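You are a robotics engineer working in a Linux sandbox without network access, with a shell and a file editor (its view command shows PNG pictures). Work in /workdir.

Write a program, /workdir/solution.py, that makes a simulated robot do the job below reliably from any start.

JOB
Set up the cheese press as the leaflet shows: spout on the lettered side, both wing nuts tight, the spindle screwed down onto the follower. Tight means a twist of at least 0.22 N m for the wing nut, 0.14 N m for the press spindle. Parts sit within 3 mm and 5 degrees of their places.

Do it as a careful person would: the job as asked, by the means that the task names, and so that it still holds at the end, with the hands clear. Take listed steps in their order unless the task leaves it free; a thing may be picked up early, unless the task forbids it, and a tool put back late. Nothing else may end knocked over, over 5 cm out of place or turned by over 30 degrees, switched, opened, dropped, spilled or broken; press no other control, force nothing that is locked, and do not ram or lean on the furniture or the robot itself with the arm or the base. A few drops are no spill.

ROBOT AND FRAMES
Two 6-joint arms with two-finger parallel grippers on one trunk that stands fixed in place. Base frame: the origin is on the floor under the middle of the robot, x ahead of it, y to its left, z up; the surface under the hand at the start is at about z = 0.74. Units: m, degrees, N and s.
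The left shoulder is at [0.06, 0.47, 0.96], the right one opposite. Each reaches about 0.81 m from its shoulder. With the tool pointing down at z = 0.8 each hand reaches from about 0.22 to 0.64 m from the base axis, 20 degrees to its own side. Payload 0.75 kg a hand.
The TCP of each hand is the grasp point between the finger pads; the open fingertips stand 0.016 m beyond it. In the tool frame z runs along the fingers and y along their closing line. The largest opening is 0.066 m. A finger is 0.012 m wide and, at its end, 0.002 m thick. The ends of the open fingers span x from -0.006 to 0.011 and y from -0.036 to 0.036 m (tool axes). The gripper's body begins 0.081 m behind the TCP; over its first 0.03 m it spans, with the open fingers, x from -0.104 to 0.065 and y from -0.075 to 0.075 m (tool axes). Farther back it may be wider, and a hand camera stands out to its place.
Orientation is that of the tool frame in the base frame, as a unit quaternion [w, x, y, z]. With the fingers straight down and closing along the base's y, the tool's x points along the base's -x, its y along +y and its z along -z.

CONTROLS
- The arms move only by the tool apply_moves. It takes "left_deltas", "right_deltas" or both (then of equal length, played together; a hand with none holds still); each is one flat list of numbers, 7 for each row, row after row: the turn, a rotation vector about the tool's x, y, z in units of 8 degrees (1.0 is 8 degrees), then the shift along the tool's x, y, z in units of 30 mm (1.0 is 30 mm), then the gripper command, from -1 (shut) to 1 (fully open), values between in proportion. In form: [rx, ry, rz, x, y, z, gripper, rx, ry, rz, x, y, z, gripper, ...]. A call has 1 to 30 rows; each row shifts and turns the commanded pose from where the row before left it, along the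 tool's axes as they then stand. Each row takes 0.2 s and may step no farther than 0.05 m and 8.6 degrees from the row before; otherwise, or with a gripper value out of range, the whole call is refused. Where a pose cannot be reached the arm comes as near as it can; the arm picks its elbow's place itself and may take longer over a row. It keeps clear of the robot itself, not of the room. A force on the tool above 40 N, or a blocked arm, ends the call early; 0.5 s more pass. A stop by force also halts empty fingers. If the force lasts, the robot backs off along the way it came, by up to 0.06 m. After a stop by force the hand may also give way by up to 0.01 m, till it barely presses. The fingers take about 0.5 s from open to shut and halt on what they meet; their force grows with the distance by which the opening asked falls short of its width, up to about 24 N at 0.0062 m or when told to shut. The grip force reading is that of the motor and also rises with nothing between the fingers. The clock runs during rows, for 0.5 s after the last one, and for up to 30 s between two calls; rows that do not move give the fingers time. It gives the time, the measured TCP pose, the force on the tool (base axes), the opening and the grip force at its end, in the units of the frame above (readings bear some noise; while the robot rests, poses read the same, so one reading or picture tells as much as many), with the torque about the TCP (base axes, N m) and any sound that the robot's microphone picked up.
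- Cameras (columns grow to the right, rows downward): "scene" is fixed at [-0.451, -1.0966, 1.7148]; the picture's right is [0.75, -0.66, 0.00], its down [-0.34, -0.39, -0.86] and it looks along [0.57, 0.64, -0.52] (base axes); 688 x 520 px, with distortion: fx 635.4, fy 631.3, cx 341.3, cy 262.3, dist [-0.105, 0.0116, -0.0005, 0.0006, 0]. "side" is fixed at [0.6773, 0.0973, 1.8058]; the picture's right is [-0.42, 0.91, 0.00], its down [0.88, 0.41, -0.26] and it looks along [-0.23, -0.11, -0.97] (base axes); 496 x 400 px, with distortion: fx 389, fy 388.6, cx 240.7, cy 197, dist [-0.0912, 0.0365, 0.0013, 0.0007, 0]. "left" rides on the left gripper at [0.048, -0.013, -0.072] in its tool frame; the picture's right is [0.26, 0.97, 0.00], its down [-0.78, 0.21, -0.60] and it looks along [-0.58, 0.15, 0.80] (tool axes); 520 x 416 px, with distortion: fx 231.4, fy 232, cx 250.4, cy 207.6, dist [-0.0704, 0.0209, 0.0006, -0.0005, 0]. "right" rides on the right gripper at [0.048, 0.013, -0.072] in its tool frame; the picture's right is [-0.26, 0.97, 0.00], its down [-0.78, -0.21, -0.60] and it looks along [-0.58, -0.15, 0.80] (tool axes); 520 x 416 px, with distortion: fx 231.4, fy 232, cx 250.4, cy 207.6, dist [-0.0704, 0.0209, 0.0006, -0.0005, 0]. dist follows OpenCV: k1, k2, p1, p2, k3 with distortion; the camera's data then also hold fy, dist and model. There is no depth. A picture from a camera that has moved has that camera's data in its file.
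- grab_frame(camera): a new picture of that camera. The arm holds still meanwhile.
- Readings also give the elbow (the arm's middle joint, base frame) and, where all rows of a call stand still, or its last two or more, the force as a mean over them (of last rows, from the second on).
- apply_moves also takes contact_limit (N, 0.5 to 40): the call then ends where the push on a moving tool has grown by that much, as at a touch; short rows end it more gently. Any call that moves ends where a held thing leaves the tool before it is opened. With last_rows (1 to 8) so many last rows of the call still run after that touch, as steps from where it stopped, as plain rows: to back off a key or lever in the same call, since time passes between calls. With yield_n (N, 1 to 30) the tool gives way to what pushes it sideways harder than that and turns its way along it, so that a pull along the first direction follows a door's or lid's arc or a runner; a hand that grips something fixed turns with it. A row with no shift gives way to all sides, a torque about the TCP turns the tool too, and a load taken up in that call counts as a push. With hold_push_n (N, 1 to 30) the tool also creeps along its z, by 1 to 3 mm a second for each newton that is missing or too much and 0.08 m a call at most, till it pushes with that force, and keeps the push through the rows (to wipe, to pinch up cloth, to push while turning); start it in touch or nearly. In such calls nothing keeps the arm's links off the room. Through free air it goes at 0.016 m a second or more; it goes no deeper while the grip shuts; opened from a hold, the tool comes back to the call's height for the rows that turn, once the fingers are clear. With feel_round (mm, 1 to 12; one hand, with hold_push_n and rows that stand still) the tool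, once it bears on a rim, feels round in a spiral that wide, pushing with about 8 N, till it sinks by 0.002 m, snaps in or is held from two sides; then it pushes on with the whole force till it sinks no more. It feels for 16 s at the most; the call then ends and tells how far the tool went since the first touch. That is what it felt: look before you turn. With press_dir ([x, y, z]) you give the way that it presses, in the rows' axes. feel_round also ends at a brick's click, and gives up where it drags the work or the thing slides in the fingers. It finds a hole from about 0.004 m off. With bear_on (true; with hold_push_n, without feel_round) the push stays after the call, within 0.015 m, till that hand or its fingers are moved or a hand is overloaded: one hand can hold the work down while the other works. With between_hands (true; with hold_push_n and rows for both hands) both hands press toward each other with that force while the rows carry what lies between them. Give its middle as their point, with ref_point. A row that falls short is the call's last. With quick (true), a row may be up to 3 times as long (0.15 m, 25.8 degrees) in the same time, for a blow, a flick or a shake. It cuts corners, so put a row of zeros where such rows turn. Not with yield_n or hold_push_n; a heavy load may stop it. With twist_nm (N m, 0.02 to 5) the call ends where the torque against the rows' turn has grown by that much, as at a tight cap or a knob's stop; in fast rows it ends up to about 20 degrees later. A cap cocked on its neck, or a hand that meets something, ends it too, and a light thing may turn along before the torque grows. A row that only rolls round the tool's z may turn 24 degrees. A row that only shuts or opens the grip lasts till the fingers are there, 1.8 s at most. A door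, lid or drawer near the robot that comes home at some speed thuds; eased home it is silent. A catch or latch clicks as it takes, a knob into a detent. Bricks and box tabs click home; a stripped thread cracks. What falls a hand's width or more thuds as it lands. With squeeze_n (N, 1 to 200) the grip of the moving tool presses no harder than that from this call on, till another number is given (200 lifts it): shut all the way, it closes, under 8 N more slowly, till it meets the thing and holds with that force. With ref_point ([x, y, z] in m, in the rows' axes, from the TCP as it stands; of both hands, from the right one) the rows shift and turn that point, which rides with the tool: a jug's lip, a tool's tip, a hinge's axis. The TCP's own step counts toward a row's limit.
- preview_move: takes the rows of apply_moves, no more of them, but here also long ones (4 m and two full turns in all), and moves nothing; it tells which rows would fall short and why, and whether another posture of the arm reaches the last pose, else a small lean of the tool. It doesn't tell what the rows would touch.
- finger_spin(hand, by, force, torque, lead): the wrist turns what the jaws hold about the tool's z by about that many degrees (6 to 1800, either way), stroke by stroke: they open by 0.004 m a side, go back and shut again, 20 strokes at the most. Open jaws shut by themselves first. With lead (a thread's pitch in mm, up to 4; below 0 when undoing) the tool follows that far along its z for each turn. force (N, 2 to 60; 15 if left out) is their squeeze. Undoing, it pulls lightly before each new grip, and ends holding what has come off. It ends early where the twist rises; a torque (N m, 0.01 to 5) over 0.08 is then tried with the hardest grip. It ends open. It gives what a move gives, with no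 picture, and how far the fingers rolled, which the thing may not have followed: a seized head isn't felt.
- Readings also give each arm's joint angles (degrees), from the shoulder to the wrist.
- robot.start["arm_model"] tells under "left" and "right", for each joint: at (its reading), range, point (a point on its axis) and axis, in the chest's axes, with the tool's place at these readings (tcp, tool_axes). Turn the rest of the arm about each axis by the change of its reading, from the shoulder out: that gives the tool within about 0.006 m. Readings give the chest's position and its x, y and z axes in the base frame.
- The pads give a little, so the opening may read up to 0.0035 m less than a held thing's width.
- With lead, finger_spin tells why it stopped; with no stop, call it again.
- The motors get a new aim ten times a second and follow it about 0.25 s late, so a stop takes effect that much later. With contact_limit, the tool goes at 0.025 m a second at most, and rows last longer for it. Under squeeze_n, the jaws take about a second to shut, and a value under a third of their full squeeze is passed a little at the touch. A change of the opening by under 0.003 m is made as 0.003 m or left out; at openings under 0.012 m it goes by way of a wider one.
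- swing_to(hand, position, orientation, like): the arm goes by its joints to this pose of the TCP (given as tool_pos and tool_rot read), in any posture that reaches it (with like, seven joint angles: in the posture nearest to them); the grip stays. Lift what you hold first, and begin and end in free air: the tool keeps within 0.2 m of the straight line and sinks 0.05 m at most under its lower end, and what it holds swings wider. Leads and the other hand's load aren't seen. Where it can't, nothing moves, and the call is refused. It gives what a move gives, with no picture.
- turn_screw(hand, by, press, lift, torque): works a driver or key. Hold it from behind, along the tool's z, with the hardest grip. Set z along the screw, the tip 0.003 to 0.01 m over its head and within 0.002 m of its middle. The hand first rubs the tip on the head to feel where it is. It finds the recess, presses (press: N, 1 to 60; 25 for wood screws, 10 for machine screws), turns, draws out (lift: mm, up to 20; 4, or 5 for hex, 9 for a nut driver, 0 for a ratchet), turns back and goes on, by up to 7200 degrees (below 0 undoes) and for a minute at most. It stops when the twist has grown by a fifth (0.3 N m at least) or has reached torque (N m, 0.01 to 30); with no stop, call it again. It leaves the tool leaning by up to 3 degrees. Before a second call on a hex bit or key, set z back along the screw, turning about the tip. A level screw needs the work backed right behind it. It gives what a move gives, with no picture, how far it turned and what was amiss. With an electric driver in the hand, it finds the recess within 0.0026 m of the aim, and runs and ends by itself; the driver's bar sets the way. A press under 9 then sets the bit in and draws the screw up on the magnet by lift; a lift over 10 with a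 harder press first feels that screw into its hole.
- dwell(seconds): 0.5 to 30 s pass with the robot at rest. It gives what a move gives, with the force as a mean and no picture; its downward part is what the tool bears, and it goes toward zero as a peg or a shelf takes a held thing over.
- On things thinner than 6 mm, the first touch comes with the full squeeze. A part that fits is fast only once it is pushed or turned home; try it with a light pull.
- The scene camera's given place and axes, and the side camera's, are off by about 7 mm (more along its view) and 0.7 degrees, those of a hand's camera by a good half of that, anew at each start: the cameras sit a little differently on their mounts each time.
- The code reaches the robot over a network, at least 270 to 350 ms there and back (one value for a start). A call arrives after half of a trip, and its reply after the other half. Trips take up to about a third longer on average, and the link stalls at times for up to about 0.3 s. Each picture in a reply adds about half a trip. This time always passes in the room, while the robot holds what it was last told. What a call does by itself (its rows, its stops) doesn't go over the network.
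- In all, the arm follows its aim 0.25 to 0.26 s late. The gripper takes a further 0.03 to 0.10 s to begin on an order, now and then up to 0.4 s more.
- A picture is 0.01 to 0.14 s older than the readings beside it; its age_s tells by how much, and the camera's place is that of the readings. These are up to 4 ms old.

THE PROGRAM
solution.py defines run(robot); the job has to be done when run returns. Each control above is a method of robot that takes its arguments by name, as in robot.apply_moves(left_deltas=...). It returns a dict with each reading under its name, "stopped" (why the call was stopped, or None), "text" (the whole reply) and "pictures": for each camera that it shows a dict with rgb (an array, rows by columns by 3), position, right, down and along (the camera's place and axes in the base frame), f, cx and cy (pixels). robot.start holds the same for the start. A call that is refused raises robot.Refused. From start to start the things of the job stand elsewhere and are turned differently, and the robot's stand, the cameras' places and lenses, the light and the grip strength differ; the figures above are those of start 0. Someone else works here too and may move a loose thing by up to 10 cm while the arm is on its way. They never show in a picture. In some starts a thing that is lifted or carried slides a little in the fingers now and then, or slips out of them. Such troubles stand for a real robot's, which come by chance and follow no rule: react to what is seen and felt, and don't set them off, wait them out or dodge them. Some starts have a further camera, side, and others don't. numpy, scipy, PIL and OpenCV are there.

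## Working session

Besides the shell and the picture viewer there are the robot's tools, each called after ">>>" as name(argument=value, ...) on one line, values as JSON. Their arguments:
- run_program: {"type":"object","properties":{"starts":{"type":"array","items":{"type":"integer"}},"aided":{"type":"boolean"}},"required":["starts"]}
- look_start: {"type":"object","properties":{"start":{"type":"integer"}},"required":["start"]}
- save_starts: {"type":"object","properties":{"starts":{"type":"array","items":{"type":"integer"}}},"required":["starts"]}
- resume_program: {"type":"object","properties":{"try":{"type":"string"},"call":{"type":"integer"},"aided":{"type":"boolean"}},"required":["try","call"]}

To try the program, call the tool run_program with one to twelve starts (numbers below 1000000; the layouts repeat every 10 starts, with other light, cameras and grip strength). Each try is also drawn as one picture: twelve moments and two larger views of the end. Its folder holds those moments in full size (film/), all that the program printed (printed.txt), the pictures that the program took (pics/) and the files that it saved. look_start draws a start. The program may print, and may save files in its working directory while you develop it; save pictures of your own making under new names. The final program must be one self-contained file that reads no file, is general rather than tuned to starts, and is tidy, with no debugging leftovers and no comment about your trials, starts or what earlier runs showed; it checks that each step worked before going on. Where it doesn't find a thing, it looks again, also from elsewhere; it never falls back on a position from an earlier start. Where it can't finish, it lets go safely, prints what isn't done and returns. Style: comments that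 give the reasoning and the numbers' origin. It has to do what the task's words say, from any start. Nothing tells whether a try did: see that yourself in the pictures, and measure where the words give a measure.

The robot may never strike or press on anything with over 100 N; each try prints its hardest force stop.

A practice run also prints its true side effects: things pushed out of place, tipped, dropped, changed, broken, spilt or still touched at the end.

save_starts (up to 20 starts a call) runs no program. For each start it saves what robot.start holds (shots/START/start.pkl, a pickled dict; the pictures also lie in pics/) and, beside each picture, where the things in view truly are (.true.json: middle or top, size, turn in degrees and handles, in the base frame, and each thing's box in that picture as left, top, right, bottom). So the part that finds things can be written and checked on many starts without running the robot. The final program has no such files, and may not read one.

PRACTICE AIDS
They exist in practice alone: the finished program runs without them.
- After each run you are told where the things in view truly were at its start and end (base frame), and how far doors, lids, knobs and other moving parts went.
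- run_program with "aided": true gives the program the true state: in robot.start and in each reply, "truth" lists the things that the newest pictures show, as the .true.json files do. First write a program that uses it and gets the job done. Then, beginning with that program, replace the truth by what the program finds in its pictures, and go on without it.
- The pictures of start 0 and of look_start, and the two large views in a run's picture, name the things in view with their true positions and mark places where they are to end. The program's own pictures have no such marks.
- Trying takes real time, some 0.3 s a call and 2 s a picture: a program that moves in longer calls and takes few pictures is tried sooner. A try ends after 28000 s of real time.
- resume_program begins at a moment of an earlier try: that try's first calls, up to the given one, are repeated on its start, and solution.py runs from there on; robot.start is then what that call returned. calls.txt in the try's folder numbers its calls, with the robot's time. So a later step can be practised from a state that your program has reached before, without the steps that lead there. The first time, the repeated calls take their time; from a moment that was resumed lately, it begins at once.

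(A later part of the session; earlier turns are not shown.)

```bash
cd /workdir; cat src/e_find.py src/f_scene.py
```

```text
# ---------------------------------------------------------- finding things

def grid(*axes):
    return np.array(list(itertools.product(*axes)))


def round_about(radius, *heights):
    return np.array([place(turn(Z, angle), np.array([radius, 0, z])) for z in heights for angle in range(0, 360, 40)])


# Colours are log(red / green), log(blue / green) and log(green), each less the table's, which takes out the light
# and the camera's cast: their measured mean and spread. Then points that show in that colour, the part of the edges
# that fits at the least when the pose is right, the ways in which the thing can lie (turns about x and about its own
# axis), and by how many degrees it may be off these. Large things come first, since they calibrate the arms.
Looks = namedtuple('Looks', 'colour spread core quality rests tumble', defaults=([(0, 0)], 0))
LOOKS = {
    'base': Looks((0.35, -0.1, 0.27), (0.06, 0.07, 0.25),
                  grid(np.linspace(-0.11, 0.11, 6), (-0.07, -0.02, 0.02, 0.07), [BASE_TOP]), 0.78),
    'board': Looks((0.36, -0.09, -0.25), (0.07, 0.08, 0.35),
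                   grid(np.linspace(-0.1, 0.1, 6), (-0.08, -0.02, 0.02, 0.08), [BOARD_TOP]), 0.68),
    'leaflet': Looks((0.29, 0.08, 0.55), (0.08, 0.1, 0.3),
                     np.array([(x, 0.506 * z, z) for x in np.linspace(-0.2, 0.2, 7) for z in (0.006, 0.085, 0.16)]), 0.6),
    'mold': Looks((0.22, 0.05, 0.22), (0.08, 0.12, 0.35), round_about(0.043, 0.01, 0.045, 0.08), 0.72),
    'tray': Looks((0.19, 0.15, 0.28), (0.06, 0.07, 0.3),
                  np.vstack([round_about(0.052, 0.01), round_about(0.03, 0.003),
                             grid(both(0.005), (-0.075, -0.088, -0.1), [0.008])]), 0.6),
    'crossbar': Looks((0.59, -0.25, -0.12), (0.08, 0.09, 0.3), grid(np.linspace(-0.11, 0.11, 8), both(0.011), [0.015]), 0.8),
    'follower': Looks((0.57, -0.19, -0.3), (0.08, 0.11, 0.3),
                      np.vstack([round_about(0.038, 0.006), round_about(0.013, 0.04)]), 0.72),
    'tube': Looks((0.27, 0, -0.4), (0.12, 0.15, 0.5), grid([0], [0], np.linspace(0.01, 0.115, 8)), 0.8),
    'washer': Looks((-0.22, 0.58, -0.3), (0.16, 0.18, 0.35), round_about(0.009, 0.003), 0.7),
    'nut': Looks((0.39, -0.85, -0.1), (0.13, 0.28, 0.6),
                 np.array([(sign * x, 0, z) for sign in SIGNS
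                           for x, z in ((0.004, 0.004), (0.004, 0.011), (0.012, 0.011), (0.018, 0.012), (0.018, 0.018))]),
                 0.68, [(0, 0), *itertools.product((90, 126), (-17, 0, 17))], 8),
    'spindle': Looks((0.2, 0.2, -1), (0.14, 0.14, 0.45), round_about(0.015, 0.064), 0.66, [(90, 0), (73, 0), (180, 0)], 2)}
FALLEN = {'tube': dict(rests=[(0, 0), (90, 0)], tumble=2, quality=0.7)}
PAIRS = 'tube', 'washer', 'nut'
# The middle of the part of the table that the arms reach, and its half widths.
FIELD = (0.53, -0.03), (0.36, 0.68)


@functools.lru_cache(None)
def template(shape, bearing, height):
    """48 of the edge points that show from this direction (in steps of 15 degrees), and a point beside each."""
    eye = shape.middle + place(turn(Z, 15 * bearing) @ turn(Y, -15 * height), 0.3 * X)
    points, ways = shape.outline(eye)
    seen = np.flatnonzero(~shape.hides(points, eye))
    some = seen[np.linspace(0, len(seen) - 1, 48).astype(int)]
    return np.array([points[some], points[some] + 1e-4 * ways[some]])


def placed(poses, points):
    """The points, or a set of points for each, under each of many poses."""
    return points @ poses[:, :3, :3].swapaxes(1, 2) + poses[:, None, :3, 3]


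# A thing found: how convincing it is, the view, and its pose in the camera's frame.
Sighting = namedtuple('Sighting', 'merit view local')


class Search:
    """Looks for one kind of thing in one picture: colours suggest poses, edges and colours together pick the best."""

    def __init__(self, view, kind, looks, known, chance):
        self.view, self.kind, self.shape, self.looks, self.known, self.chance = view, kind, SHAPES[kind], looks, known, chance
        self.plates = [thing for thing in known if thing.name in PLATES and self.shape.radius < 0.07]
        self.likeness = np.exp(-(((view.colours() - self.looks.colour) / self.looks.spread) ** 2).sum(2) / 3)
        self.bordered = view.bordered(self.likeness, 0.3)

    def middles(self, poses):
        return placed(poses, self.shape.middle[None])[:, 0]

    def settled(self, poses):
        """The poses lowered onto the table, or onto the base, the board or a stand on it where they are over one."""
        floor = np.full(len(poses), TABLE)
        for plate in self.plates:
            over = place(inv(plate.pose), self.middles(poses))[:, :2]
            floor[(abs(over) < PLATES[plate.name][0]).all(1)] = TABLE + PLATES[plate.name][1]
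            if (plate.name, self.kind) == ('board', 'washer'):
                floor[norm(over[:, None] - STANDS, axis=2).min(1) < 0.016] = TABLE + STAND_TOP
        poses[:, 2, 3] = floor - ((poses[:, 2, :3] @ self.shape.skin[::3].T).min(1) if self.looks.tumble else 0)
        return poses

    def suggestions(self, count=4000):
        """Poses that put some point of the core on some pixel of the right colour, over the table."""
        pixels = grid(*[np.arange(1, size, 2) for size in self.view.size])
        weights = cv2.erode(self.likeness * ~self.view.covered, np.ones((2, 2)))[pixels[:, 1], pixels[:, 0]] ** 3
        spots = self.view.at_height(pixels, TABLE + self.shape.middle[2])
        weights = weights * (abs(spots[:, :2] - FIELD[0]) < FIELD[1]).all(1) + 1e-12
        pixels = pixels[self.chance.choice(len(pixels), count, p=weights / weights.sum())]
        rests = np.array(self.looks.rests)[self.chance.integers(len(self.looks.rests), size=count)]
        poses = np.tile(np.eye(4), (count, 1, 1))
        poses[:, :3, :3] = Rotation.from_euler('ZXZ', np.c_[self.chance.uniform(0, 360, count), rests], True).as_matrix()
        core = self.looks.core[self.chance.integers(len(self.looks.core), size=(count, 1))]
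        for _ in range(3):
            points = placed(self.settled(poses), core)[:, 0]
            poses[:, :3, 3] += self.view.at_height(pixels, points[:, 2:]) - points
        return self.settled(poses[(abs(poses[:, :2, 3] - FIELD[0]) < FIELD[1]).all(1)])

    def colour_scores(self, poses):
        index = self.view.index(self.view.project(placed(poses, self.looks.core)))
        return self.bordered[index[..., 1], index[..., 0]].mean(1) / 255

    def scores(self, poses, level=0):
        x, y, z = (np.einsum('nij,ni->nj', poses[:, :3, :3], self.view.eye - poses[:, :3, 3]) - self.shape.middle).T
        steps = (np.degrees([np.arctan2(y, x), np.arctan2(z, np.hypot(x, y))]) / 15).round().astype(int).T
        points = np.array([template(self.shape, *step) for step in steps.tolist()])
        pixels, beside = (self.view.project(placed(poses, points[:, k])) for k in (0, 1))
        return self.view.edge_scores(pixels, (beside - pixels)[..., ::-1] * [1, -1], level) + 0.7 * self.colour_scores(poses)

    def improved(self, poses):
        """Scatters copies round the best poses, ever more closely; returns the best score and pose."""
        pixel = norm(self.view.eye - poses[0, :3, 3]) / self.view.focal[0]
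        for width, level in ((5, 2), (4, 2), (3, 1), (2, 1), (1.3, 0), (0.8, 0)):
            copies = poses[self.chance.integers(len(poses), size=200)]
            middles = self.middles(copies)
            turns = self.chance.normal(size=(200, 3)) * [self.looks.tumble / 20, self.looks.tumble / 20, 1]
            turns *= min(0.3, width * pixel / self.shape.radius)
            copies[:, :3, :3] = Rotation.from_rotvec(turns).as_matrix() @ copies[:, :3, :3]
            copies[:, :3, 3] += middles - self.middles(copies) + self.chance.normal(0, 0.7 * width * pixel, (200, 3))
            poses = np.vstack([poses, self.settled(copies)])
            scores = self.scores(poses, level)
            poses = poses[np.argsort(-scores)[:8]]
        return scores.max(), poses[0]

    def vacant(self, pose, least):
        middle = place(pose, self.shape.middle)
        return all(norm(middle - place(thing.pose, thing.shape.middle)) > 0.016
                   and clearance(self.shape, pose, thing.shape, thing.pose, 0) > least
                   for thing in self.known if thing not in self.plates)

    def candidates(self):
        """The best poses from a few different places and turns, best first."""
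        poses, results = self.suggestions(), []
        colours = self.colour_scores(poses)
        poses = poses[np.argsort(-colours)[:min(1500, (colours > 0.35).sum())]]
        poses = poses[np.argsort(-self.scores(poses, 2))] if len(poses) else poses
        while len(poses) and len(results) < 5:
            apart = norm(placed(poses, self.looks.core) - place(poses[0], self.looks.core), axis=2).mean(1) / self.shape.radius
            away = norm(self.middles(poses) - self.middles(poses[:1]), axis=1) / self.shape.radius
            if self.vacant(poses[0], -0.012):
                results.append(self.improved(poses[apart < 0.3][:8]))
                poses = poses[(apart > 0.3) & ((away > 0.5) | (len(results) < 3))]
            else:
                poses = poses[away > 0.3]
        return [pose for _, pose in sorted(results, key=lambda result: -result[0]) if self.vacant(pose, -0.006)]

    def sightings(self, slack):
        """The candidates whose edges truly fit, given so much slack; whole, near and clear ones count most."""
        found, blockers = [], [(thing.shape, thing.pose) for thing in self.known]
        for pose in self.candidates()[:3]:
            eye = place(inv(pose), self.view.eye)
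            if norm(eye) < 0.48 + self.shape.radius:
                fit = self.view.fit(self.shape, pose, np.diag(slack ** 2), blockers)
                pose = nudged(pose, fit.twist)
                shown = fit.points / np.sum(~self.shape.hides(self.shape.outline(eye)[0], eye))
                if fit.quality > self.looks.quality and shown > 0.45:
                    merit = fit.quality + self.scores(pose[None])[0] + 0.3 * shown - norm(eye)
                    found.append(Sighting(merit, self.view, inv(self.view.camera.pose) @ pose))
        return found


# ---------------------------------------------------------------- planning

def strain(side, tool):
    """Near 0 for a pose that the arm takes with ease, 1 at a joint's limit, infinite beyond."""
    angles = joint_angles(side, tool)
    margins = -1 if angles is None else np.minimum(angles - JOINT_LOW, JOINT_HIGH - angles)
    return np.exp(-margins / 15).sum() if np.min(margins) > 3 else np.inf


def cheapest(options):
    """Of (rough cost, function for the rest of the cost, result), the result that costs least, or None."""
    least, best = np.inf, None
    for rough, rest, result in sorted(options, key=lambda option: option[0]):
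        if rough >= least:
            break
        cost = rough + rest()
        if cost < least:
            least, best = cost, result
    return best


def rest_angles(side):
    """Drawn in and high, beside the work."""
    return joint_angles(side, shift(SHOULDER[side] + [0.24, 0, 0.1]) @ pointing(0, 0))


class Planner:
    """Knows what stands where, and finds free poses and ways for the hands."""

    def __init__(self, robot):
        self.robot, self.belief, self.things, self.tips = robot, Filter(), [], []
        self.hands = self.left, self.right = [Hand(robot, self.belief, side) for side in ('left', 'right')]
        self.chance = np.random.default_rng(0)

    def other(self, hand):
        return self.right if hand is self.left else self.left

    def obstacles(self, hand, ignore=(), other_hand=True):
        other = self.other(hand)
        return ([(thing.shape, thing.pose) for thing in self.things if thing is not hand.held and thing not in ignore]
                + [(ROOM, np.eye(4))] + [(GRIPPER, other.pose), (fingers_shape(round(other.gap, 3)), other.pose)] * other_hand)

    def room_at(self, hand, angles, obstacles, gap=None, load=None, table=True):
        """The least clearance of gripper, forearm, fingers and load (a shape and its pose in the tool frame).

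        The gripper's size is known less well than the fingers' is, so 8 mm are taken off its clearance."""
        _, pivots, tool = chain(hand.side, angles + hand.parent.terms @ hand.parent.errors)
        parts = [(GRIPPER, tool, 0.008), (fingers_shape(round(hand.gap if gap is None else gap, 3)), tool, 0)]
        if load:
            parts.append((load[0], tool @ load[1], 0))
        forearm = np.linspace(pivots[2], pivots[3], 12)
        least = min(place(pose, shape.skin)[:, 2].min() - TABLE for shape, pose, _ in parts[:3 if table else 1])
        for other, other_pose in obstacles:
            least = min(least, other.distance(place(inv(other_pose), forearm)) - 0.045,
                        *[clearance(shape, pose, other, other_pose) - doubt for shape, pose, doubt in parts])
        return least

    def way_to(self, hand, goal):
        """A free way in joint space: straight if it can be, else by one or two points that lie higher."""
        obstacles, start = self.obstacles(hand), hand.angles
        load = hand.held and (hand.held.shape, hand.held.local)
        room = functools.partial(self.room_at, hand, obstacles=obstacles, load=load)
        ends = [(chain(hand.side, angles)[2][:3, 3], room(angles)) for angles in (start, goal)]

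        def free(angles):
            # 2 cm cover what the arm cuts off its corners; near the ends there is only what the ends have.
            here = chain(hand.side, angles)[2][:3, 3]
            return room(angles) > min(0.02, *[0.7 * least - 0.002 + 0.1 * norm(here - point) for point, least in ends])

        def higher(angles, height):
            tool = shift(0, 0, height) @ chain(hand.side, angles)[2]
            for inwards in np.arange(0, 0.3, 0.02):
                result = hand.aim(shift(inwards * (SHOULDER[hand.side] - tool[:3, 3]) * [1, 1, 0]) @ tool)
                if result is not None:
                    return result
            return angles

        plain = [[], *[[higher((start + goal) / 2, h)] for h in (0.05, 0.12)],
                 *[[higher(start, a), higher(goal, b)] for a, b in itertools.product((0.04, 0.1, 0.2), repeat=2)]]
        chancy = ([np.clip(higher(end, self.chance.uniform(0, 0.25)) + self.chance.normal(0, [12, 10, 12, 10, 10, 20]),
                           JOINT_LOW, JOINT_HIGH) for end in (start, goal)] for _ in range(150))
        for stops in itertools.chain(plain, chancy):
            path = subdivided([start, *stops, goal], hand.side)
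            if all(map(free, stops + path[2::3] + path[1::3] + path[::3])):
                return path
        return None

    def travel(self, hand, goal):
        """Goes to a pose, or to motor angles, round whatever stands between."""
        angles = hand.aim(goal) if goal.ndim == 2 else goal
        path = None if angles is None else self.way_to(hand, angles)
        if path is None:
            raise Trouble(f'no free way for the {hand.side} hand')
        # Shorter first and last steps, so that neither the arm nor its load is jerked.
        path = [(2 * hand.angles + path[0]) / 3, *path[:-1], (2 * path[-1] + [hand.angles, *path][-2]) / 3, path[-1]]
        stopped = hand.follow(path)
        if stopped:
            raise Trouble(f'the {hand.side} hand was stopped on its way: {stopped}')
```

```bash
cd /workdir; cat src/f_sight.py src/g_skills.py
```

```text
# ------------------------------------------------------------------ looking

# How far a thing may have been nudged or pushed on its support, or have slid between the pads.
NUDGED, PUSHED = spread([4, 4, 0.3], [0.2, 0.2, 4]), spread([15, 15, 0.3], [0.2, 0.2, 6])
SLID = spread([4, 0.5, 4], [1.5, 7, 2])
# Tool poses (x, y, z, azimuth, lean, roll) from which the left camera sees its side of the table. They are higher
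# than all parts. The right arm takes them mirrored.
SURVEY = ((0.27, 0.36, 1.04, 0, 0, 0), (0.28, 0.1, 1.04, 0, 0, 0), (0.43, 0.06, 1.04, -20, 15, 20),
          (0.46, 0.3, 1.02, 0, 10, 0), (0.64, 0.3, 1.02, -20, 20, 50), (0.55, 0.48, 1.0, -80, 20, 0),
          (0.38, 0.42, 1.0, -60, 25, 0))
# The middle of what the fingers leave free of a picture, as a direction in the tool frame.
SIGHT = place(turn(Y, -15), Z)
HALF_TURN = turn(Z, 180)
# The shade of lettered wood varies more than this, that of plain wood less (see marks).
LETTERED = 0.012


def resting_slack(tumble, mm=3, degrees=4):
    """What is unknown of a thing that has been laid on its support in one of its ways."""
    return spread([mm, mm, 0.4 + tumble / 3], [0.15 + tumble, 0.15 + tumble, degrees])


def shows(view, thing):
    """Whether the thing was in the picture about where it was expected."""
    return view.fits.get(thing, 0) > thing.shape.trust - 0.08


class Finder(Planner):
    """Finds the things and keeps their poses up to date."""

    def named(self, name):
        return [thing for thing in self.things if thing.name == name]

    @property
    def base(self):
        return self.named('base')[0]

    def nearest_hands(self, thing):
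        return sorted(self.hands, key=lambda hand: norm(thing.pose[:3, 3] - SHOULDER[hand.side]))

    def attach(self, thing, parent, deviations, pose=None):
        """From now on the thing moves with the parent (None: it stands in the room)."""
        pose = thing.pose if pose is None else pose
        thing.parent, thing.local = parent, inv(parent.pose) @ pose if parent else pose
        self.belief.put(thing, deviations)

    def blockers(self, thing, view):
        other = self.other(view.hand)
        return [(each.shape, each.pose) for each in self.things
                if each is not thing and not (thing.name == 'tip' and each is thing.parent)
                ] + [(GRIPPER, other.pose), (fingers_shape(round(other.gap, 3)), other.pose)]

    def look(self, hand, *doubtful, view=None):
        """Takes a picture and measures all known things in it. The view tells how well each of them fitted.

        The doubtful ones may have been nudged or have slid in the fingers."""
        view = view or hand.picture()
        for thing in sorted(self.things + self.tips, key=lambda thing: (thing in doubtful, -thing.shape.radius)):
            if thing.name != 'leaflet':
                self.measure(view, thing, thing in doubtful)
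        return view

    def measure(self, view, thing, doubtful=False):
        if norm(view.eye - thing.pose[:3, 3]) > 0.3 + 3 * thing.shape.radius:
            return
        covariance, blockers = self.belief.relative(thing, view.camera)[1], self.blockers(thing, view)
        fit = view.fit(thing.shape, thing.pose, covariance, blockers)
        if fit.points <= 20:
            return
        slacks, least = [SLID if isinstance(thing.parent, Hand) else NUDGED] * doubtful, thing.shape.trust + 0.07
        if thing.name == 'base' and fit.points > 60 and fit.quality < 0.45:
            # Work on the press can push it unnoticed.
            slacks, least = [NUDGED, PUSHED], 0.75
        for slack in slacks:
            if fit.quality < 0.8:
                effect = thing.effect(thing.pose[:3, 3]) * slack
                wide = view.fit(thing.shape, thing.pose, covariance + effect @ effect.T, blockers)
                if wide.quality > max(least, fit.quality + 0.12):
                    self.belief.fade(thing, 1, slack)
                    fit = wide
        view.fits[thing] = fit.quality
        if fit.quality > thing.shape.trust:
            self.belief.learn(thing, view.camera, fit)

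    def sightings(self, view, kind, thing=None):
        """Searches the view for that kind, wherever no known thing but the one that is sought stands.

        A thing that was known before may have fallen since."""
        looks = LOOKS[kind]._replace(**FALLEN.get(kind, {})) if thing else LOOKS[kind]
        known = [other for other in self.things if other is not thing and other.parent is not thing or not thing]
        # The arm's own errors tilt and lift the table in the picture.
        arm = self.belief.effect(view.camera, view.eye)
        tilt = np.sqrt(np.diag(arm @ self.belief.covariance @ arm.T)) * [0, 0, 1, 1, 1, 0]
        slack = np.hypot(resting_slack(looks.tumble), tilt + 0.15 * tilt[3] * np.array([1, 1, 1, 0, 0, 0]))
        return Search(view, kind, looks, known, self.chance).sightings(slack)

    def adopt(self, thing, sighting, anew=True):
        """Takes the sighting for the thing: as its new place, or as one more measurement of the old one."""
        view, pose = sighting.view, sighting.view.camera.pose @ sighting.local
        if thing.name == 'base' and thing in self.things and pose[:3, 0] @ thing.pose[:3, 0] < 0:
            pose = pose @ HALF_TURN
        if anew:
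            looks = LOOKS[thing.name]._replace(**FALLEN.get(thing.name, {}))
            tumble = looks.tumble * (angle_between(pose[:3, 2], Z) > 30)
            level = pose if tumble else shift(pose[:3, 3]) @ turn(Z, heading(pose[:3, 0]))
            search = Search(view, thing.name, looks, [other for other in self.things if other is not thing], self.chance)
            self.attach(thing, None, resting_slack(tumble, 30, 20), search.settled(level[None].copy())[0])
        fit = view.fit(thing.shape, pose, np.diag(spread(2, 1) ** 2), self.blockers(thing, view))
        if thing.name != 'leaflet':
            offset = twist_between(thing.pose, pose)
            self.belief.learn(thing, view.camera, fit._replace(pull=fit.pull + fit.information @ offset))

    def recalled(self, views):
        """Yields older views, each with its arm reckoned to be where it then was."""
        now = [hand.angles for hand in self.hands]
        for view in views:
            view.hand.moved_to(view.angles)
            yield view
        for hand, angles in zip(self.hands, now):
            hand.moved_to(angles)

    def tour(self, hand, scatter=0):
        """Yields views from the survey poses, which are scattered by so much for a second look."""
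        sign = 1 if hand is self.left else -1
        self.withdraw(self.other(hand))
        for pose in SURVEY:
            x, y, z, azimuth, lean, roll = pose + scatter * self.chance.normal(0, [0.04, 0.05, 0, 25, 6, 25])
            angles = hand.aim(shift(x, sign * y, z + 0.03 * scatter) @ pointing(sign * azimuth, lean, sign * roll))
            if angles is not None and self.way_to(hand, angles):
                self.travel(hand, angles)
                yield hand.picture()

    def survey(self):
        """Finds all things. The base, seen from everywhere, first tells how far off each arm's joints read."""
        for scatter in (0, 1, 1, 1):
            views = [view for hand in (self.right, self.left) for view in self.tour(hand, scatter)]
            for kind in LOOKS:
                for _ in range(self.missing(kind) * (kind == 'base' or bool(self.things))):
                    self.discover(kind, views)
            for view in self.recalled(views):
                self.look(view.hand, view=view)
            missing = [kind for kind in LOOKS if self.missing(kind)]
            if not missing or missing == ['leaflet']:
                return
        raise Trouble('did not find: ' + ', '.join(missing))

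    def missing(self, kind):
        return 1 + (kind in PAIRS) - len(self.named(kind))

    def discover(self, kind, views):
        found = [max(seen, key=lambda sighting: sighting.merit)
                 for view in self.recalled(views) if (seen := self.sightings(view, kind))]
        found.sort(key=lambda sighting: -sighting.merit)
        thing = Thing(kind, SHAPES[kind])
        for sighting, view in zip(found, self.recalled([sighting.view for sighting in found]), strict=True):
            if thing not in self.things:
                self.adopt(thing, sighting)
                self.things.append(thing)
            elif kind == 'base' and norm((view.camera.pose @ sighting.local - thing.pose)[:3, 3]) < 0.08:
                self.adopt(thing, sighting, anew=False)

    def vantage(self, hand, point, distance, side=Z, avoid=(), coming=()):
        """Motor angles with which the camera sees the point from about that side, or None.

        It shuns the sides of the points to avoid, and keeps off the obstacles that are coming."""
        obstacles = self.obstacles(hand)

        def hindrance(angles, eye):
            around = point + (eye - point) * 0.1 + 0.012 * np.array([X, -X, Y, -Y, Z])
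            hidden = np.any([shape.hides(place(inv(pose), around), place(inv(pose), eye))
                             for shape, pose in obstacles if shape.distance(place(inv(pose), point[None])) > 0.003], 0)
            return 3 * hidden.mean() if self.room_at(hand, angles, [*obstacles, *coming]) > 0.02 else np.inf

        options = []
        for azimuth, lean, roll, far in itertools.product(range(0, 360, 30), range(0, 76, 15), (0, -60, 60, 180), (1, 1.3, 1.7)):
            tool = pointing(azimuth, lean, roll)
            back = -place(tool, SIGHT)
            eye = point + far * distance * back
            tool[:3, 3] = eye - place(tool, hand.camera.local[:3, 3])
            if strain(hand.side, tool) < np.inf and (angles := hand.aim(tool)) is not None:
                cost = 0.5 * strain(hand.side, tool) + far + angle_between(back, side) / 40 + abs(angles - hand.angles).max() / 300
                cost += 2 * any(angle_between(back, old - point) < 25 for old in avoid)
                options.append((cost, functools.partial(hindrance, angles, eye), angles))
        return cheapest(options)

    def look_at(self, hand, thing, point=None, distance=None, side=Z, avoid=()):
        point = place(thing.pose, thing.shape.middle) if point is None else point
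        angles = self.vantage(hand, point, distance or 0.14 + thing.shape.radius, side, avoid)
        if angles is None:
            raise Trouble(f'the {hand.side} camera gets no view of the {thing.name}')
        self.travel(hand, angles)
        return self.look(hand, thing)

    def watch(self, hand, point, distance, poses):
        """Has the other camera look at the point across this hand's line of sight, clear of its poses to come."""
        other, across = self.other(hand), np.cross(Z, point - hand.camera.pose[:3, 3])
        across = across / norm(across) * np.sign(across @ (SHOULDER[other.side] - point))
        coming = [(shape, pose) for pose in poses for shape in (GRIPPER, fingers_shape(FULL_GAP))]
        angles = self.vantage(other, point, distance, across + (3 * distance - 0.1) * Z, coming=coming)
        if angles is None or not self.way_to(other, angles):
            return self.withdraw(other)
        self.travel(other, angles)

    def find(self, hand, thing):
        """Finds a thing that may have been moved or dropped: first where it was, then all over the table."""
        def views():
            eyes = []
            for distance in (0.16, 0.28, 0.25):
                with contextlib.suppress(Trouble):
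                    yield self.look_at(hand, thing, distance=distance + thing.shape.radius, avoid=eyes)
                    eyes.append(hand.camera.pose[:3, 3])
            for each, scatter in itertools.product((hand, self.other(hand)), (0, 1)):
                for view in self.tour(each, scatter):
                    yield self.look(each, view=view)

        for view in views():
            found, last, eye = self.sightings(view, thing.name, thing), thing.pose, view.eye
            if found:
                self.adopt(thing, max(found, key=lambda sighting: sighting.merit))
                if norm((thing.pose - last)[:3, 3]) > 0.02:
                    # A new place has to hold up from another side.
                    view = self.look_at(self.nearest_hands(thing)[0], thing, avoid=[eye])
                    if not shows(view, thing):
                        self.attach(thing, None, NUDGED, last)
                        continue
            if found or view.fits.get(thing, 0) > thing.shape.trust + 0.1:
                thing.lost = False
                return
        raise Trouble(f'the {thing.name} is nowhere to be seen')

    def marks(self, face):
        """How much the shade varies where the lettering would be if the base stood so; None if no hand sees there."""
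        spots = grid(np.arange(-0.112, -0.04, 0.001), [-BASE_HALF[1]], np.arange(0.009, 0.02, 0.001))
        for hand in sorted(self.hands, key=lambda hand: norm(place(self.base.pose @ face, spots[0]) - SHOULDER[hand.side])):
            with contextlib.suppress(Trouble):
                self.withdraw(self.other(hand))
                pose = self.base.pose @ face
                view = self.look_at(hand, self.base, place(pose, spots.mean(0)), 0.13, 0.6 * Z - pose[:3, 1])
                pose = self.base.pose @ face
                points, eye = place(pose, spots), place(inv(pose), view.eye) - spots.mean(0)
                hidden = np.any([shape.hides(place(inv(at), points), place(inv(at), view.eye), 0.003)
                                 for shape, at in self.blockers(self.base, view)], 0) | ~view.free(view.project(points))
                say('marks', hand.side, eye, hidden.mean())
                # Letters run together at less than 0.5 px a mm.
                if hidden.mean() < 0.4 and -eye[1] * view.focal[0] / (eye @ eye) > 500:
                    shade = np.log(view.sample(view.project(points)).mean(1) + 8).reshape(-1, 11)
                    return np.median(abs(shade - cv2.blur(shade, (1, 9))).ravel()[~hidden])
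        return None

    def read_lettering(self):
        """Turns the base's frame round if the lettering is on its other long side."""
        faces = sorted((np.eye(4), HALF_TURN), key=lambda face: -(self.base.pose @ face)[0, 1])
        marks = [self.marks(face) for face in faces]
        say('lettering', marks)
        if marks == [None, None]:
            raise Trouble('neither long side of the base can be seen')
        self.base.local = self.base.local @ faces[np.argmax([LETTERED if mark is None else mark for mark in marks])]
        self.tips = [self.belief.put(Thing('tip', SHAPES['tip'], self.base, shift(sign * ROD_X, 0, ROD_TOP)),
                                     spread([0.7, 0.7, 0.3], 0.05)) for sign in SIGNS]

    def withdraw(self, hand):
        if abs(hand.angles - rest_angles(hand.side)).max() > 5:
            self.travel(hand, rest_angles(hand.side))


# ------------------------------------------------------------------ skills

# A tool pose in the thing's frame, the gap that holding it reads as, the gap to come and go with, and a price.
# If the tool is canted against the faces that it pinches, their normal is given too.
Grasp = namedtuple('Grasp', 'local width opening price normal', defaults=[None])
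HOVER = 0.04


def by_pose(function):
    """Remembers the results for poses, which come up many times where a thing is round."""
    results = {}

    def remembered(pose, *rest):
        key = (pose.round(4) + 0.0).tobytes(), *rest
        if key not in results:
            results[key] = function(pose, *rest)
        return results[key]
    return remembered


class Worker(Finder):
    """Takes hold of things and sets them down."""

    def choose(self, hand, thing, grasps, targets, rise=HOVER):
        """The grasp and the target pose with which arm and fingers have most room at both ends, or None."""
        others = self.obstacles(hand, ignore=[thing])

        @by_pose
        def effort(tool, height):
            return (strain(hand.side, tool) + strain(hand.side, raised(tool, height))) / 2

        @by_pose
        def crowding(tool, width, opening, height):
            room = min(self.room_at(hand, angles, others, gap) + 0.05 * h
                       for h, gap in ((0, width), (0, opening), (height / 2, opening), (height, opening))
                       if (angles := hand.aim(raised(tool, h))) is not None)
            return 2 * np.exp(-room / 0.004) if room > 0.0005 else np.inf

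        def crowdings(grasp, start, end):
            first = crowding(start, grasp.width, grasp.opening, HOVER)
            return first if first == np.inf else first + crowding(end, grasp.width, grasp.opening, rise)

        options = []
        for grasp in grasps:
            start = thing.pose @ grasp.local
            if effort(start, HOVER) < np.inf:
                for target in targets:
                    end = target @ grasp.local
                    cost = grasp.price + effort(start, HOVER) + effort(end, rise) + angle_between(target[:3, 2], Z) / 25
                    options.append((cost, functools.partial(crowdings, grasp, start, end), (grasp, target)))
        return cheapest(options)

    def reach(self, hand, thing, grasp):
        """Brings the open fingers round the thing, measuring it on the way."""
        self.travel(hand, raised(thing.pose @ grasp.local, HOVER))
        if not shows(self.look(hand, thing), thing):
            thing.lost = True
            raise Trouble(f'the {thing.name} is not where it was')
        hand.grip(grasp.opening)
        hand.settle(raised(thing.pose @ grasp.local, HOVER / 2), 0.002)
        self.look(hand, thing)
        hand.settle(thing.pose @ grasp.local, 0.0015, tries=3)

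    def take(self, hand, thing, grasp):
        """Picks the thing up, and sees how it sits in the fingers."""
        self.reach(hand, thing, grasp)
        hand.grip(0)
        if not max(grasp.width - 0.004, 0.001) < hand.gap < grasp.width + 0.003:
            thing.lost = True
            raise Trouble(f'the fingers closed to {hand.gap * 1000:.1f} mm on the {thing.name}')
        # The pads centre the thing and square it up; only along their faces may it lie off.
        local = inv(grasp.local)
        local[[0, 2], 3] = (inv(hand.pose) @ thing.pose)[[0, 2], 3]
        if grasp.normal is not None:
            normal = local[:3, :3] @ grasp.normal
            local = turn(np.cross(normal, Y) * np.sign(normal[1]), np.degrees(1)) @ local
        thing.picked_at = thing.pose
        self.attach(thing, hand, spread([1.5, 0.5, 1.5], [1.5, 3, 2]), hand.pose @ local)
        hand.held, hand.grasp = thing, grasp._replace(width=hand.gap)
        hand.move(raised(hand.pose, HOVER))
        self.look(hand, thing)

    def release(self, hand, parent=None, rise=HOVER):
        thing, hand.held = hand.held, None
        self.attach(thing, parent, spread(1.5, [1, 1, 1.5]))
        hand.grip(hand.grasp.opening)
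        hand.move(raised(hand.pose, rise))
        hand.grip(FULL_GAP)
```

```bash
cd /workdir; cat src/h_drag.py src/i_parts.py src/j_job.py
```

```text
# ------------------------------------------------------- bringing the base near

# Pulled by one rod, the base trails like a cart whose axle lies this far behind that rod (measured).
TRAIL = 0.209
# How far from its shoulder an upright tool gets over the nuts with ease, and at all. The filled mold is the
# heaviest part; 12 cm beyond the third distance the shoulder cannot lift it.
UPRIGHT_REACH, UPRIGHT_LIMIT, LADEN_REACH = 0.53, 0.552, 0.55


def ground_points(things):
    """Points along the things' outlines on the table, a centimetre apart, and a few inside."""
    points = []
    for thing in things:
        skin = place(thing.pose, thing.shape.skin)[:, :2]
        corners = skin[np.resize(hull := ConvexHull(skin).vertices, len(hull) + 1)]
        along = np.r_[0, np.cumsum(norm(np.diff(corners, axis=0), axis=1))]
        outline = np.array([np.interp(np.arange(0, along[-1], 0.01), along, axis) for axis in corners.T]).T
        points += [outline, (outline[::6] + outline.mean(0)) / 2]
    return np.vstack(points)


def base_room(rods, points, platform=True):
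    """For pairs of rod places (n, 2, 2), the base's distance from the points and the robot's platform."""
    middle, along = rods.mean(1), (rods[:, 1] - rods[:, 0]) / (2 * ROD_X)
    across = along[:, ::-1] * [-1, 1]
    out = [np.maximum(abs(way @ points.T - (way * middle).sum(1)[:, None]) - half, 0)
           for way, half in zip((along, across), BASE_HALF)]
    rear = middle[:, 0] - np.maximum(BASE_HALF[0] * abs(along[:, 0]) + BASE_HALF[1] * abs(across[:, 0]),
                                     SPOUT_LENGTH * across[:, 0] + 0.014 * abs(along[:, 0]))
    return np.minimum(np.hypot(*out).min(1), rear - PLATFORM_EDGE if platform else np.inf)


def too_far_from_right(rods):
    """The right hand works on both rods."""
    return np.maximum(norm(rods - SHOULDER['right'][:2], axis=2).max(1) - UPRIGHT_REACH, 0)


def too_far_from_both(rods):
    """The left hand works on the base's middle."""
    return 0.4 * np.maximum(norm(rods.mean(1) - SHOULDER['left'][:2], axis=1) - LADEN_REACH, 0) + too_far_from_right(rods)


def dragged(rods, pulled, steps):
    """The rods' places after each of the steps (n, 2), by which the rod with that index (n) is pulled."""
    every = np.arange(len(rods))
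    hitch = rods[every, pulled]
    axle = hitch + (rods[every, 1 - pulled] - hitch) * TRAIL / (2 * ROD_X)
    for step in steps:
        hitch = hitch + step
        back = (axle - hitch) / norm(axle - hitch, axis=1, keepdims=True)
        axle, rods = hitch + TRAIL * back, rods.copy()
        rods[every, pulled], rods[every, 1 - pulled] = hitch, hitch + 2 * ROD_X * back
        yield rods


def can_pull(rods, pulled, laden):
    """For each shoulder, whether a leaning tool gets at the rod; it cannot lean over the mold."""
    hitch = rods[np.arange(len(rods)), pulled]
    arms = hitch - np.array([shoulder[None, :2] for shoulder in SHOULDER.values()])
    reach = norm(arms, axis=2)
    behind = (arms * (hitch - rods.mean(1))).sum(2) / (reach * ROD_X)
    return (reach > 0.25) & (reach < 0.69) & ((behind < 0.6) | (not laden))


def plan_drags(start, points, too_far, laden, possible):
    """A beam search for a few straight pulls: a list of (rod index, the places that both rods pass).

    The costly test whether a hand can make the pull is put to the first one only."""
    def misfit(rods):
        return too_far(rods) + 0.5 * np.maximum(0.03 - base_room(rods, points), 0) + (base_room(rods, points) < 0.008)

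    moves = np.array([(k, length * np.cos(a), length * np.sin(a)) for k in (0, 1)
                      for a in np.arange(24) * np.pi / 12 for length in (0.02, 0.04, 0.07, 0.1, 0.14, 0.19, 0.25)])
    grid = np.mgrid[0.27:0.52:0.012, -0.22:0.15:0.02, 0:2 * np.pi:np.pi / 12].reshape(3, -1).T
    goals = grid[:, None, :2] + np.c_[np.cos(grid[:, 2]), np.sin(grid[:, 2])][:, None] * [[-ROD_X], [ROD_X]]
    misfits = misfit(goals)
    goals = cKDTree(goals[misfits < misfits.min() + 0.004].reshape(-1, 4))
    beam, plans, found = start[None], [[]], [(misfit(start[None])[0], [])]
    for count in range(1, 7):
        # Each further pull has to gain 6 mm.
        if min(score for score, _ in found) < misfits.min() + 0.006 * count:
            break
        parent, move = np.repeat(np.arange(len(beam)), len(moves)), np.tile(moves, (len(beam), 1))
        pulled = move[:, 0].astype(int)
        # Pushing would jack-knife.
        keep = ((beam[parent, pulled] - beam[parent, 1 - pulled]) * move[:, 1:]).sum(1) > -0.7 * ROD_X * norm(move[:, 1:], axis=1)
        parent, move, pulled = parent[keep], move[keep], pulled[keep]
        ways = np.array(list(dragged(beam[parent], pulled, [move[:, 1:] / 10] * 10)))
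        needed = np.clip(base_room(beam, points)[parent] - 0.0005, 0.002, 0.018)
        free = np.flatnonzero(np.all([base_room(rods, points) > needed for rods in ways[1::2]], 0)
                              & (can_pull(beam[parent], pulled, laden) & can_pull(ways[-1], pulled, laden)).any(0))
        order = free[np.argsort(goals.query(ways[-1, free].reshape(-1, 4))[0])]
        order = order[np.sort(np.unique((ways[-1, order] / 0.025).round(), axis=0, return_index=True)[1])][:120]
        if not len(order):
            break
        beam, plans = ways[-1, order], [plans[parent[k]] + [(pulled[k], ways[:, k])] for k in order]
        found += zip(misfit(beam) + 0.006 * count, plans)
    tested = set()
    for _, plan in sorted(found, key=lambda scored: scored[0]):
        if not plan or plan[0][1].tobytes() not in tested and possible(*plan[0]):
            return plan
        tested.add(plan[0][1].tobytes())


# ------------------------------------------------------------ grasps of the parts

AZIMUTHS = range(0, 360, 15)
YAWS = [turn(Z, azimuth) for azimuth in AZIMUTHS]


def wall_grasps(radius, rim, depth, bearings, opening):
    """Pinches of a round wall. The tool leans along the wall, so that both pads lie flat on it."""
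    return [Grasp(turn(Z, bearing) @ shift(radius, 0, rim - depth) @ pointing(side, lean, roll) @ shift(-PAD_X, 0, 0),
                  0.002, opening, (lean / 45) ** 2 + roll / 600)
            for bearing in bearings for side in (-90, 90) for lean in range(0, 50, 8) for roll in (0, 180)]


def round_grasps(heights, leans, width, opening, easy=90):
    return [Grasp(shift(0, 0, height) @ pointing(azimuth, lean, roll) @ shift(-PAD_X, 0, 0), width, opening,
                  (lean / easy) ** 2 + roll / 600)
            for height in heights for azimuth in AZIMUTHS for lean in leans for roll in (0, 180)]


# The tray's spout leaves it at a bearing of -90 degrees.
TRAY_GRASPS = wall_grasps(0.0604, 0.0198, -0.001, range(-60, 241, 15), 0.02)
MOLD_GRASPS = wall_grasps(0.0464, 0.085, 0.004, AZIMUTHS, 0.02)
FOLLOWER_GRASPS = round_grasps([0.036], range(0, 64, 8), 0.035, 0.052)
# A tube may sit tighter on its rod than the pads hold it, so it is taken so deep that the palm can push on its top.
PALM = 0.081
TUBE_GRASPS = round_grasps([TUBE_LENGTH - PALM + 0.006], range(0, 15, 2), 0.0185, 0.04, 8)
CROSSBAR_GRASPS = [Grasp(shift(0, 0, 0.02) @ pointing(azimuth, lean) @ turn(X, cant) @ shift(-PAD_X, 0, 0), 0.033, 0.052,
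                         (lean / 40) ** 2 + abs(cant) / 8, Y)
                   for azimuth in (0, 180) for lean in range(-32, 33, 8) for cant in (0, -6, 6, -12, 12)]
# Only the fingers' last 4 to 6 mm hold the flat washer.
WASHER_GRASPS = [grasp._replace(local=grasp.local @ shift(0, 0, depth - TIP), price=grasp.price - 200 * depth)
                 for grasp in round_grasps([WASHER_HEIGHT / 2], range(0, 30, 5), 0.025, 0.04, 20)
                 for depth in (0.004, 0.0025, 0.001)]
# To turn a part, the wrist's axis has to be its own. The nut is held by its hub: that slips at 0.3 N m, which
# softens the sudden stop on its seat, and some 20 degrees later the fingers bear against the wings.
NUT_TURNS = [Grasp(shift(0, 0, 0.003 + TIP) @ pointing(azimuth, 0), 0.016, 0.058, 0) for azimuth in (0, 180)]
SPINDLE_TURNS = [Grasp(shift(0, 0, 0.057 + TIP) @ pointing(azimuth, 0), 0.0405, 0.058, 0) for azimuth in range(0, 360, 45)]

# Ways to pinch a part that lies on its side: a point, the closing line, the width, by how much the fingertips may
# pass that point and by how much they must, and whether the part can then be turned upright and put in its place.
Pinch = namedtuple('Pinch', 'point line width most least direct')
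PINCHES = {'nut': [Pinch(0.018 * Z, X, 0.044, 0.012, 0.004, True), Pinch(0.007 * Z, Z, 0.0145, 0.012, 0.003, False)],
           'spindle': [*[Pinch(0.064 * Z, yaw[:3, 0], 0.04, 0.012, 0.003, True) for yaw in YAWS[:12:3]],
                       Pinch(0.0637 * Z, Z, 0.02, -0.007, -0.012, False)],
           'tube': [Pinch(TUBE_LENGTH / 2 * Z, yaw[:3, 0], 0.0185, 0.012, 0.004, True) for yaw in YAWS[:12]]}


def low_grasps(thing, direct=False):
    """Grasps from above that lean about the closing line, and a little across it, as deep as the support allows."""
    floor, grasps = place(thing.pose, thing.shape.skin)[:, 2].min(), []
    for pinch in PINCHES[thing.name]:
        line, opening = thing.pose[:3, :3] @ pinch.line, pinch.width + 0.016
        if abs(line[2]) < 0.4 and (pinch.direct or not direct):
            for side, lean, cant in itertools.product((-90, 90), range(-50, 51, 5), (0, -10, 10)):
                tool = shift(place(thing.pose, pinch.point)) @ pointing(heading(line) + side, lean) @ turn(X, cant)
                tool = tool @ shift(-PAD_X, 0, pinch.most - TIP)
                back = max(0, floor + 0.0012 - place(tool, fingers_shape(opening).skin)[:, 2].min()) / -tool[2, 2]
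                askew = norm(np.cross(line, tool[:3, 1]))
                if pinch.most - back - askew * pinch.width / 2 > pinch.least:
                    grasps.append(Grasp(inv(thing.pose) @ tool @ shift(0, 0, -back), pinch.width, opening,
                                        0.5 * (not pinch.direct) + (lean / 50) ** 2 + 3 * askew, pinch.line))
    return grasps


# ------------------------------------------------------- moving things on the table

# The part of the table that the base is to be brought to.
WORKPLACE = grid(np.arange(0.2, 0.49, 0.02), np.arange(-0.33, 0.2, 0.02))


class Mover(Worker):
    """Gets things to where the arms can work with them."""

    def free_spots(self, hands, thing, poses):
        """The thing, turned as in these poses, at the places on the table near one hand or both that have most room."""
        others = [other for other in self.things if other is not thing]
        near = cKDTree(np.vstack([ground_points(others), *[WORKPLACE] * (thing.name == 'crossbar' and len(hands) == 1)]))
        places = grid(np.arange(0.26, 0.55, 0.02), np.arange(-0.64, 0.65, 0.02))
        for hand in hands:
            reach = norm(places - SHOULDER[hand.side][:2], axis=1)
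            places = places[(reach > 0.32) & (reach < (0.48 if len(hands) == 1 else 0.57))]
        spots = []
        for pose in poses:
            skin = place(pose, thing.shape.skin)
            pose = shift(*-place(pose, thing.shape.middle)[:2], TABLE - skin[:, 2].min()) @ pose
            outlines = places[:, None] + place(pose, thing.shape.skin[::len(skin) // 30])[:, :2]
            rooms = np.min([near.query(outlines)[0], outlines[..., 0] - PLATFORM_EDGE, 0.7 - abs(outlines[..., 1])], (0, 2))
            rooms = np.minimum(rooms, 0.1) - 0.03 * norm(places - thing.pose[:2, 3], axis=1)
            spots += [(rooms[k], shift(*places[k], 0) @ pose) for k in np.argsort(-rooms)[:9:4]]
        most = max(room for room, _ in spots)
        return [pose for room, pose in spots if room > most - 0.025]

    def put_down(self, hand, target):
        """Lowers the held thing till it or a fingertip meets the table, and lets go."""
        thing = hand.held
        self.travel(hand, raised(target, HOVER) @ inv(thing.local))
        self.look(hand, thing)
        tool = target @ inv(thing.local)
        lowest = place(tool, fingers_shape(round(hand.grasp.opening, 3)).skin)[:, 2].min()
        hand.move(raised(tool, max(0, TABLE - lowest) - 0.002), 0.005, touching=True)
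        hand.relax()
        say('down', err(target, thing.pose), hand.force, true(self, thing))
        self.release(hand)
        self.find(hand, thing)
        say('found', round(angle_between(thing.pose[:3, 2], Z)), thing.pose[:3, 3], true(self, thing))

    def carry(self, hand, thing, grasps, targets):
        """Moves the thing to one of these places on the table. Returns False if no grasp serves."""
        choice = self.choose(hand, thing, grasps, targets)
        if choice:
            self.withdraw(self.other(hand))
            self.take(hand, thing, choice[0])
            self.put_down(hand, choice[1])
        return bool(choice)

    def put_aside(self, crossbar):
        """Lays the crossbar down beside the right arm, which will need it; if need be, the left one passes it over."""
        for hands in ([self.right], [self.left, self.right], [self.right]):
            spots = self.free_spots(hands, crossbar, YAWS[::2])
            if self.carry(hands[0], crossbar, CROSSBAR_GRASPS, spots) and len(hands) == 1:
                return
        raise Trouble('no grasp for the crossbar')

    def turn_outwards(self, thing):
        """Lays a thing that is too far or turned the wrong way down near the right arm, its foot pointing away."""
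        spots = [spot for spot in self.free_spots([self.right], thing, [yaw @ thing.pose for yaw in YAWS])
                 if angle_between(-spot[:3, 2] * [1, 1, 0], (spot[:3, 3] - SHOULDER['right']) * [1, 1, 0]) < 50]
        if not self.carry(self.right, thing, low_grasps(thing), spots):
            raise Trouble(f'no grasp for the {thing.name}')

    def stand_up(self, tube):
        """A tube has to stand on the table, on either end, before it can be taken from above."""
        for _ in range(4):
            if angle_between(tube.pose[:3, 2], Z) < 20:
                return
            spots = self.free_spots([self.right], tube, [yaw @ turn(X, tilt) for tilt in (0, 180) for yaw in YAWS[::2]])
            if not self.carry(self.right, tube, low_grasps(tube), spots):
                self.turn_outwards(tube)
        raise Trouble('the tube does not stand up')

    def rods(self):
        return place(self.base.pose, np.outer(SIGNS, ROD_X * X))[:, :2]

    def base_at(self, rods):
        return shift(*rods.mean(0), self.base.local[2, 3]) @ turn(Z, heading(rods[1] - rods[0]))

    def pull(self, index, way, ignore=()):
        """The hand and its poses for pulling that rod along the way, or None.

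        The rod creeps out of the pads as it turns between them, unless the pull is along their closing line."""
        base, start = self.base, self.base.local
        poses = [start] + [self.base_at(rods) for rods in way]
        hitch = np.array([SIGNS[index] * ROD_X, 0, 0.095])
        course = heading(way[-1, index] - way[0, index])
        turned = wrapped(heading(poses[-1][:2, 0]) - heading(start[:2, 0]))

        def crowding(hand, tools):
            room = np.inf
            for k in (0, 10, 5):
                base.local, angles = poses[k], hand.aim(tools[k])
                others = self.obstacles(hand, ignore, other_hand=False)
                room = min(room, 0 if angles is None else self.room_at(hand, angles, others, 0.05))
                if room < 0.003:
                    break
            base.local = start
            return 2 * np.exp(-room / 0.01) if room > 0.003 else np.inf

        options = []
        for hand, azimuth, lean, swing in itertools.product(self.hands, AZIMUTHS, (35, 45, 55), range(-60, 61, 20)):
            azimuths = azimuth + np.linspace(0, swing, len(poses))
            if max(strain(hand.side, shift(place(poses[k], hitch)) @ pointing(azimuths[k], lean)) for k in (0, -1)) < np.inf:
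                tools = [shift(place(pose, hitch)) @ pointing(a, lean) @ shift(0, 0, 0.004) for pose, a in zip(poses, azimuths)]
                creep = np.mean(np.cos(np.radians(azimuths - course)) ** 2) + abs(swing - turned) / 120
                options.append((max(strain(hand.side, tool) for tool in tools[::2]) + 0.6 * creep,
                                functools.partial(crowding, hand, tools), (hand, tools)))
        return cheapest(options)

    def drag(self, index, way):
        """Pulls the base by one rod, and follows it in the pictures till it is there or the rod is about to be lost."""
        base, (hand, tools) = self.base, self.pull(index, way)
        self.withdraw(self.other(hand))
        grasp = Grasp(inv(base.pose) @ tools[0], 2 * ROD_RADIUS, 0.05, 0)
        self.reach(hand, base, grasp)
        hand.grip(0)
        stride = int(np.clip(0.04 / norm(twist_between(*tools[:2])[:3]), 1, 5))
        for tool in tools[stride:-1:stride] + tools[-1:] * 2:
            before = hand.pose
            stopped = hand.move(tool, touching=True)
            step = (hand.pose - before)[None, :2, 3]
            base.local = self.base_at(list(dragged(self.rods()[None], np.array([index]), [step / 5] * 5))[-1][0])
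            self.belief.fade(base, 1, spread([80, 80, 0], [0, 0, 60]) * (norm(step) + 0.01) * (3 if stopped else 1))
            guess = base.pose
            self.look(hand, base)
            creep = norm(self.rods()[index] - (hand.pose @ shift(0, 0, -0.004))[:2, 3])
            say('drag', err(tool, hand.pose), 'corr', err(guess, base.pose), 'creep', round(creep * 1000, 1), hand.gap, hand.force)
            if stopped or not 0.003 < hand.gap < 0.011 or creep > 0.008:
                break
        hand.relax()
        hand.grip(FULL_GAP)
        self.belief.fade(base, 1, spread([2, 2, 0], [0, 0, 1]))
        hand.move(raised(hand.pose, HOVER) @ shift(0, 0, -0.03))
        self.look(hand, base)

    def bring_near(self, too_far):
        crossbar = self.named('crossbar')[0]
        if norm((crossbar.pose[:3, 3] - SHOULDER['right'])[:2]) > 0.5:
            self.put_aside(crossbar)
        for _ in range(12):
            loose = [thing for thing in self.things if not thing.parent and thing not in (self.base, crossbar)]
            laden = any(thing.parent is self.base for thing in self.things)
            plan = plan_drags(self.rods(), ground_points(loose), too_far, laden, functools.partial(self.pull, ignore=[crossbar]))
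            say('plan', [(int(k), way[-1].mean(0).round(3)) for k, way in plan])
            if not plan:
                return
            swept = np.vstack([way for _, way in plan])
            if base_room(swept, ground_points([crossbar]), False).min() < 0.02 or not self.pull(*plan[0]):
                self.put_aside(crossbar)
            self.drag(*plan[0])
```

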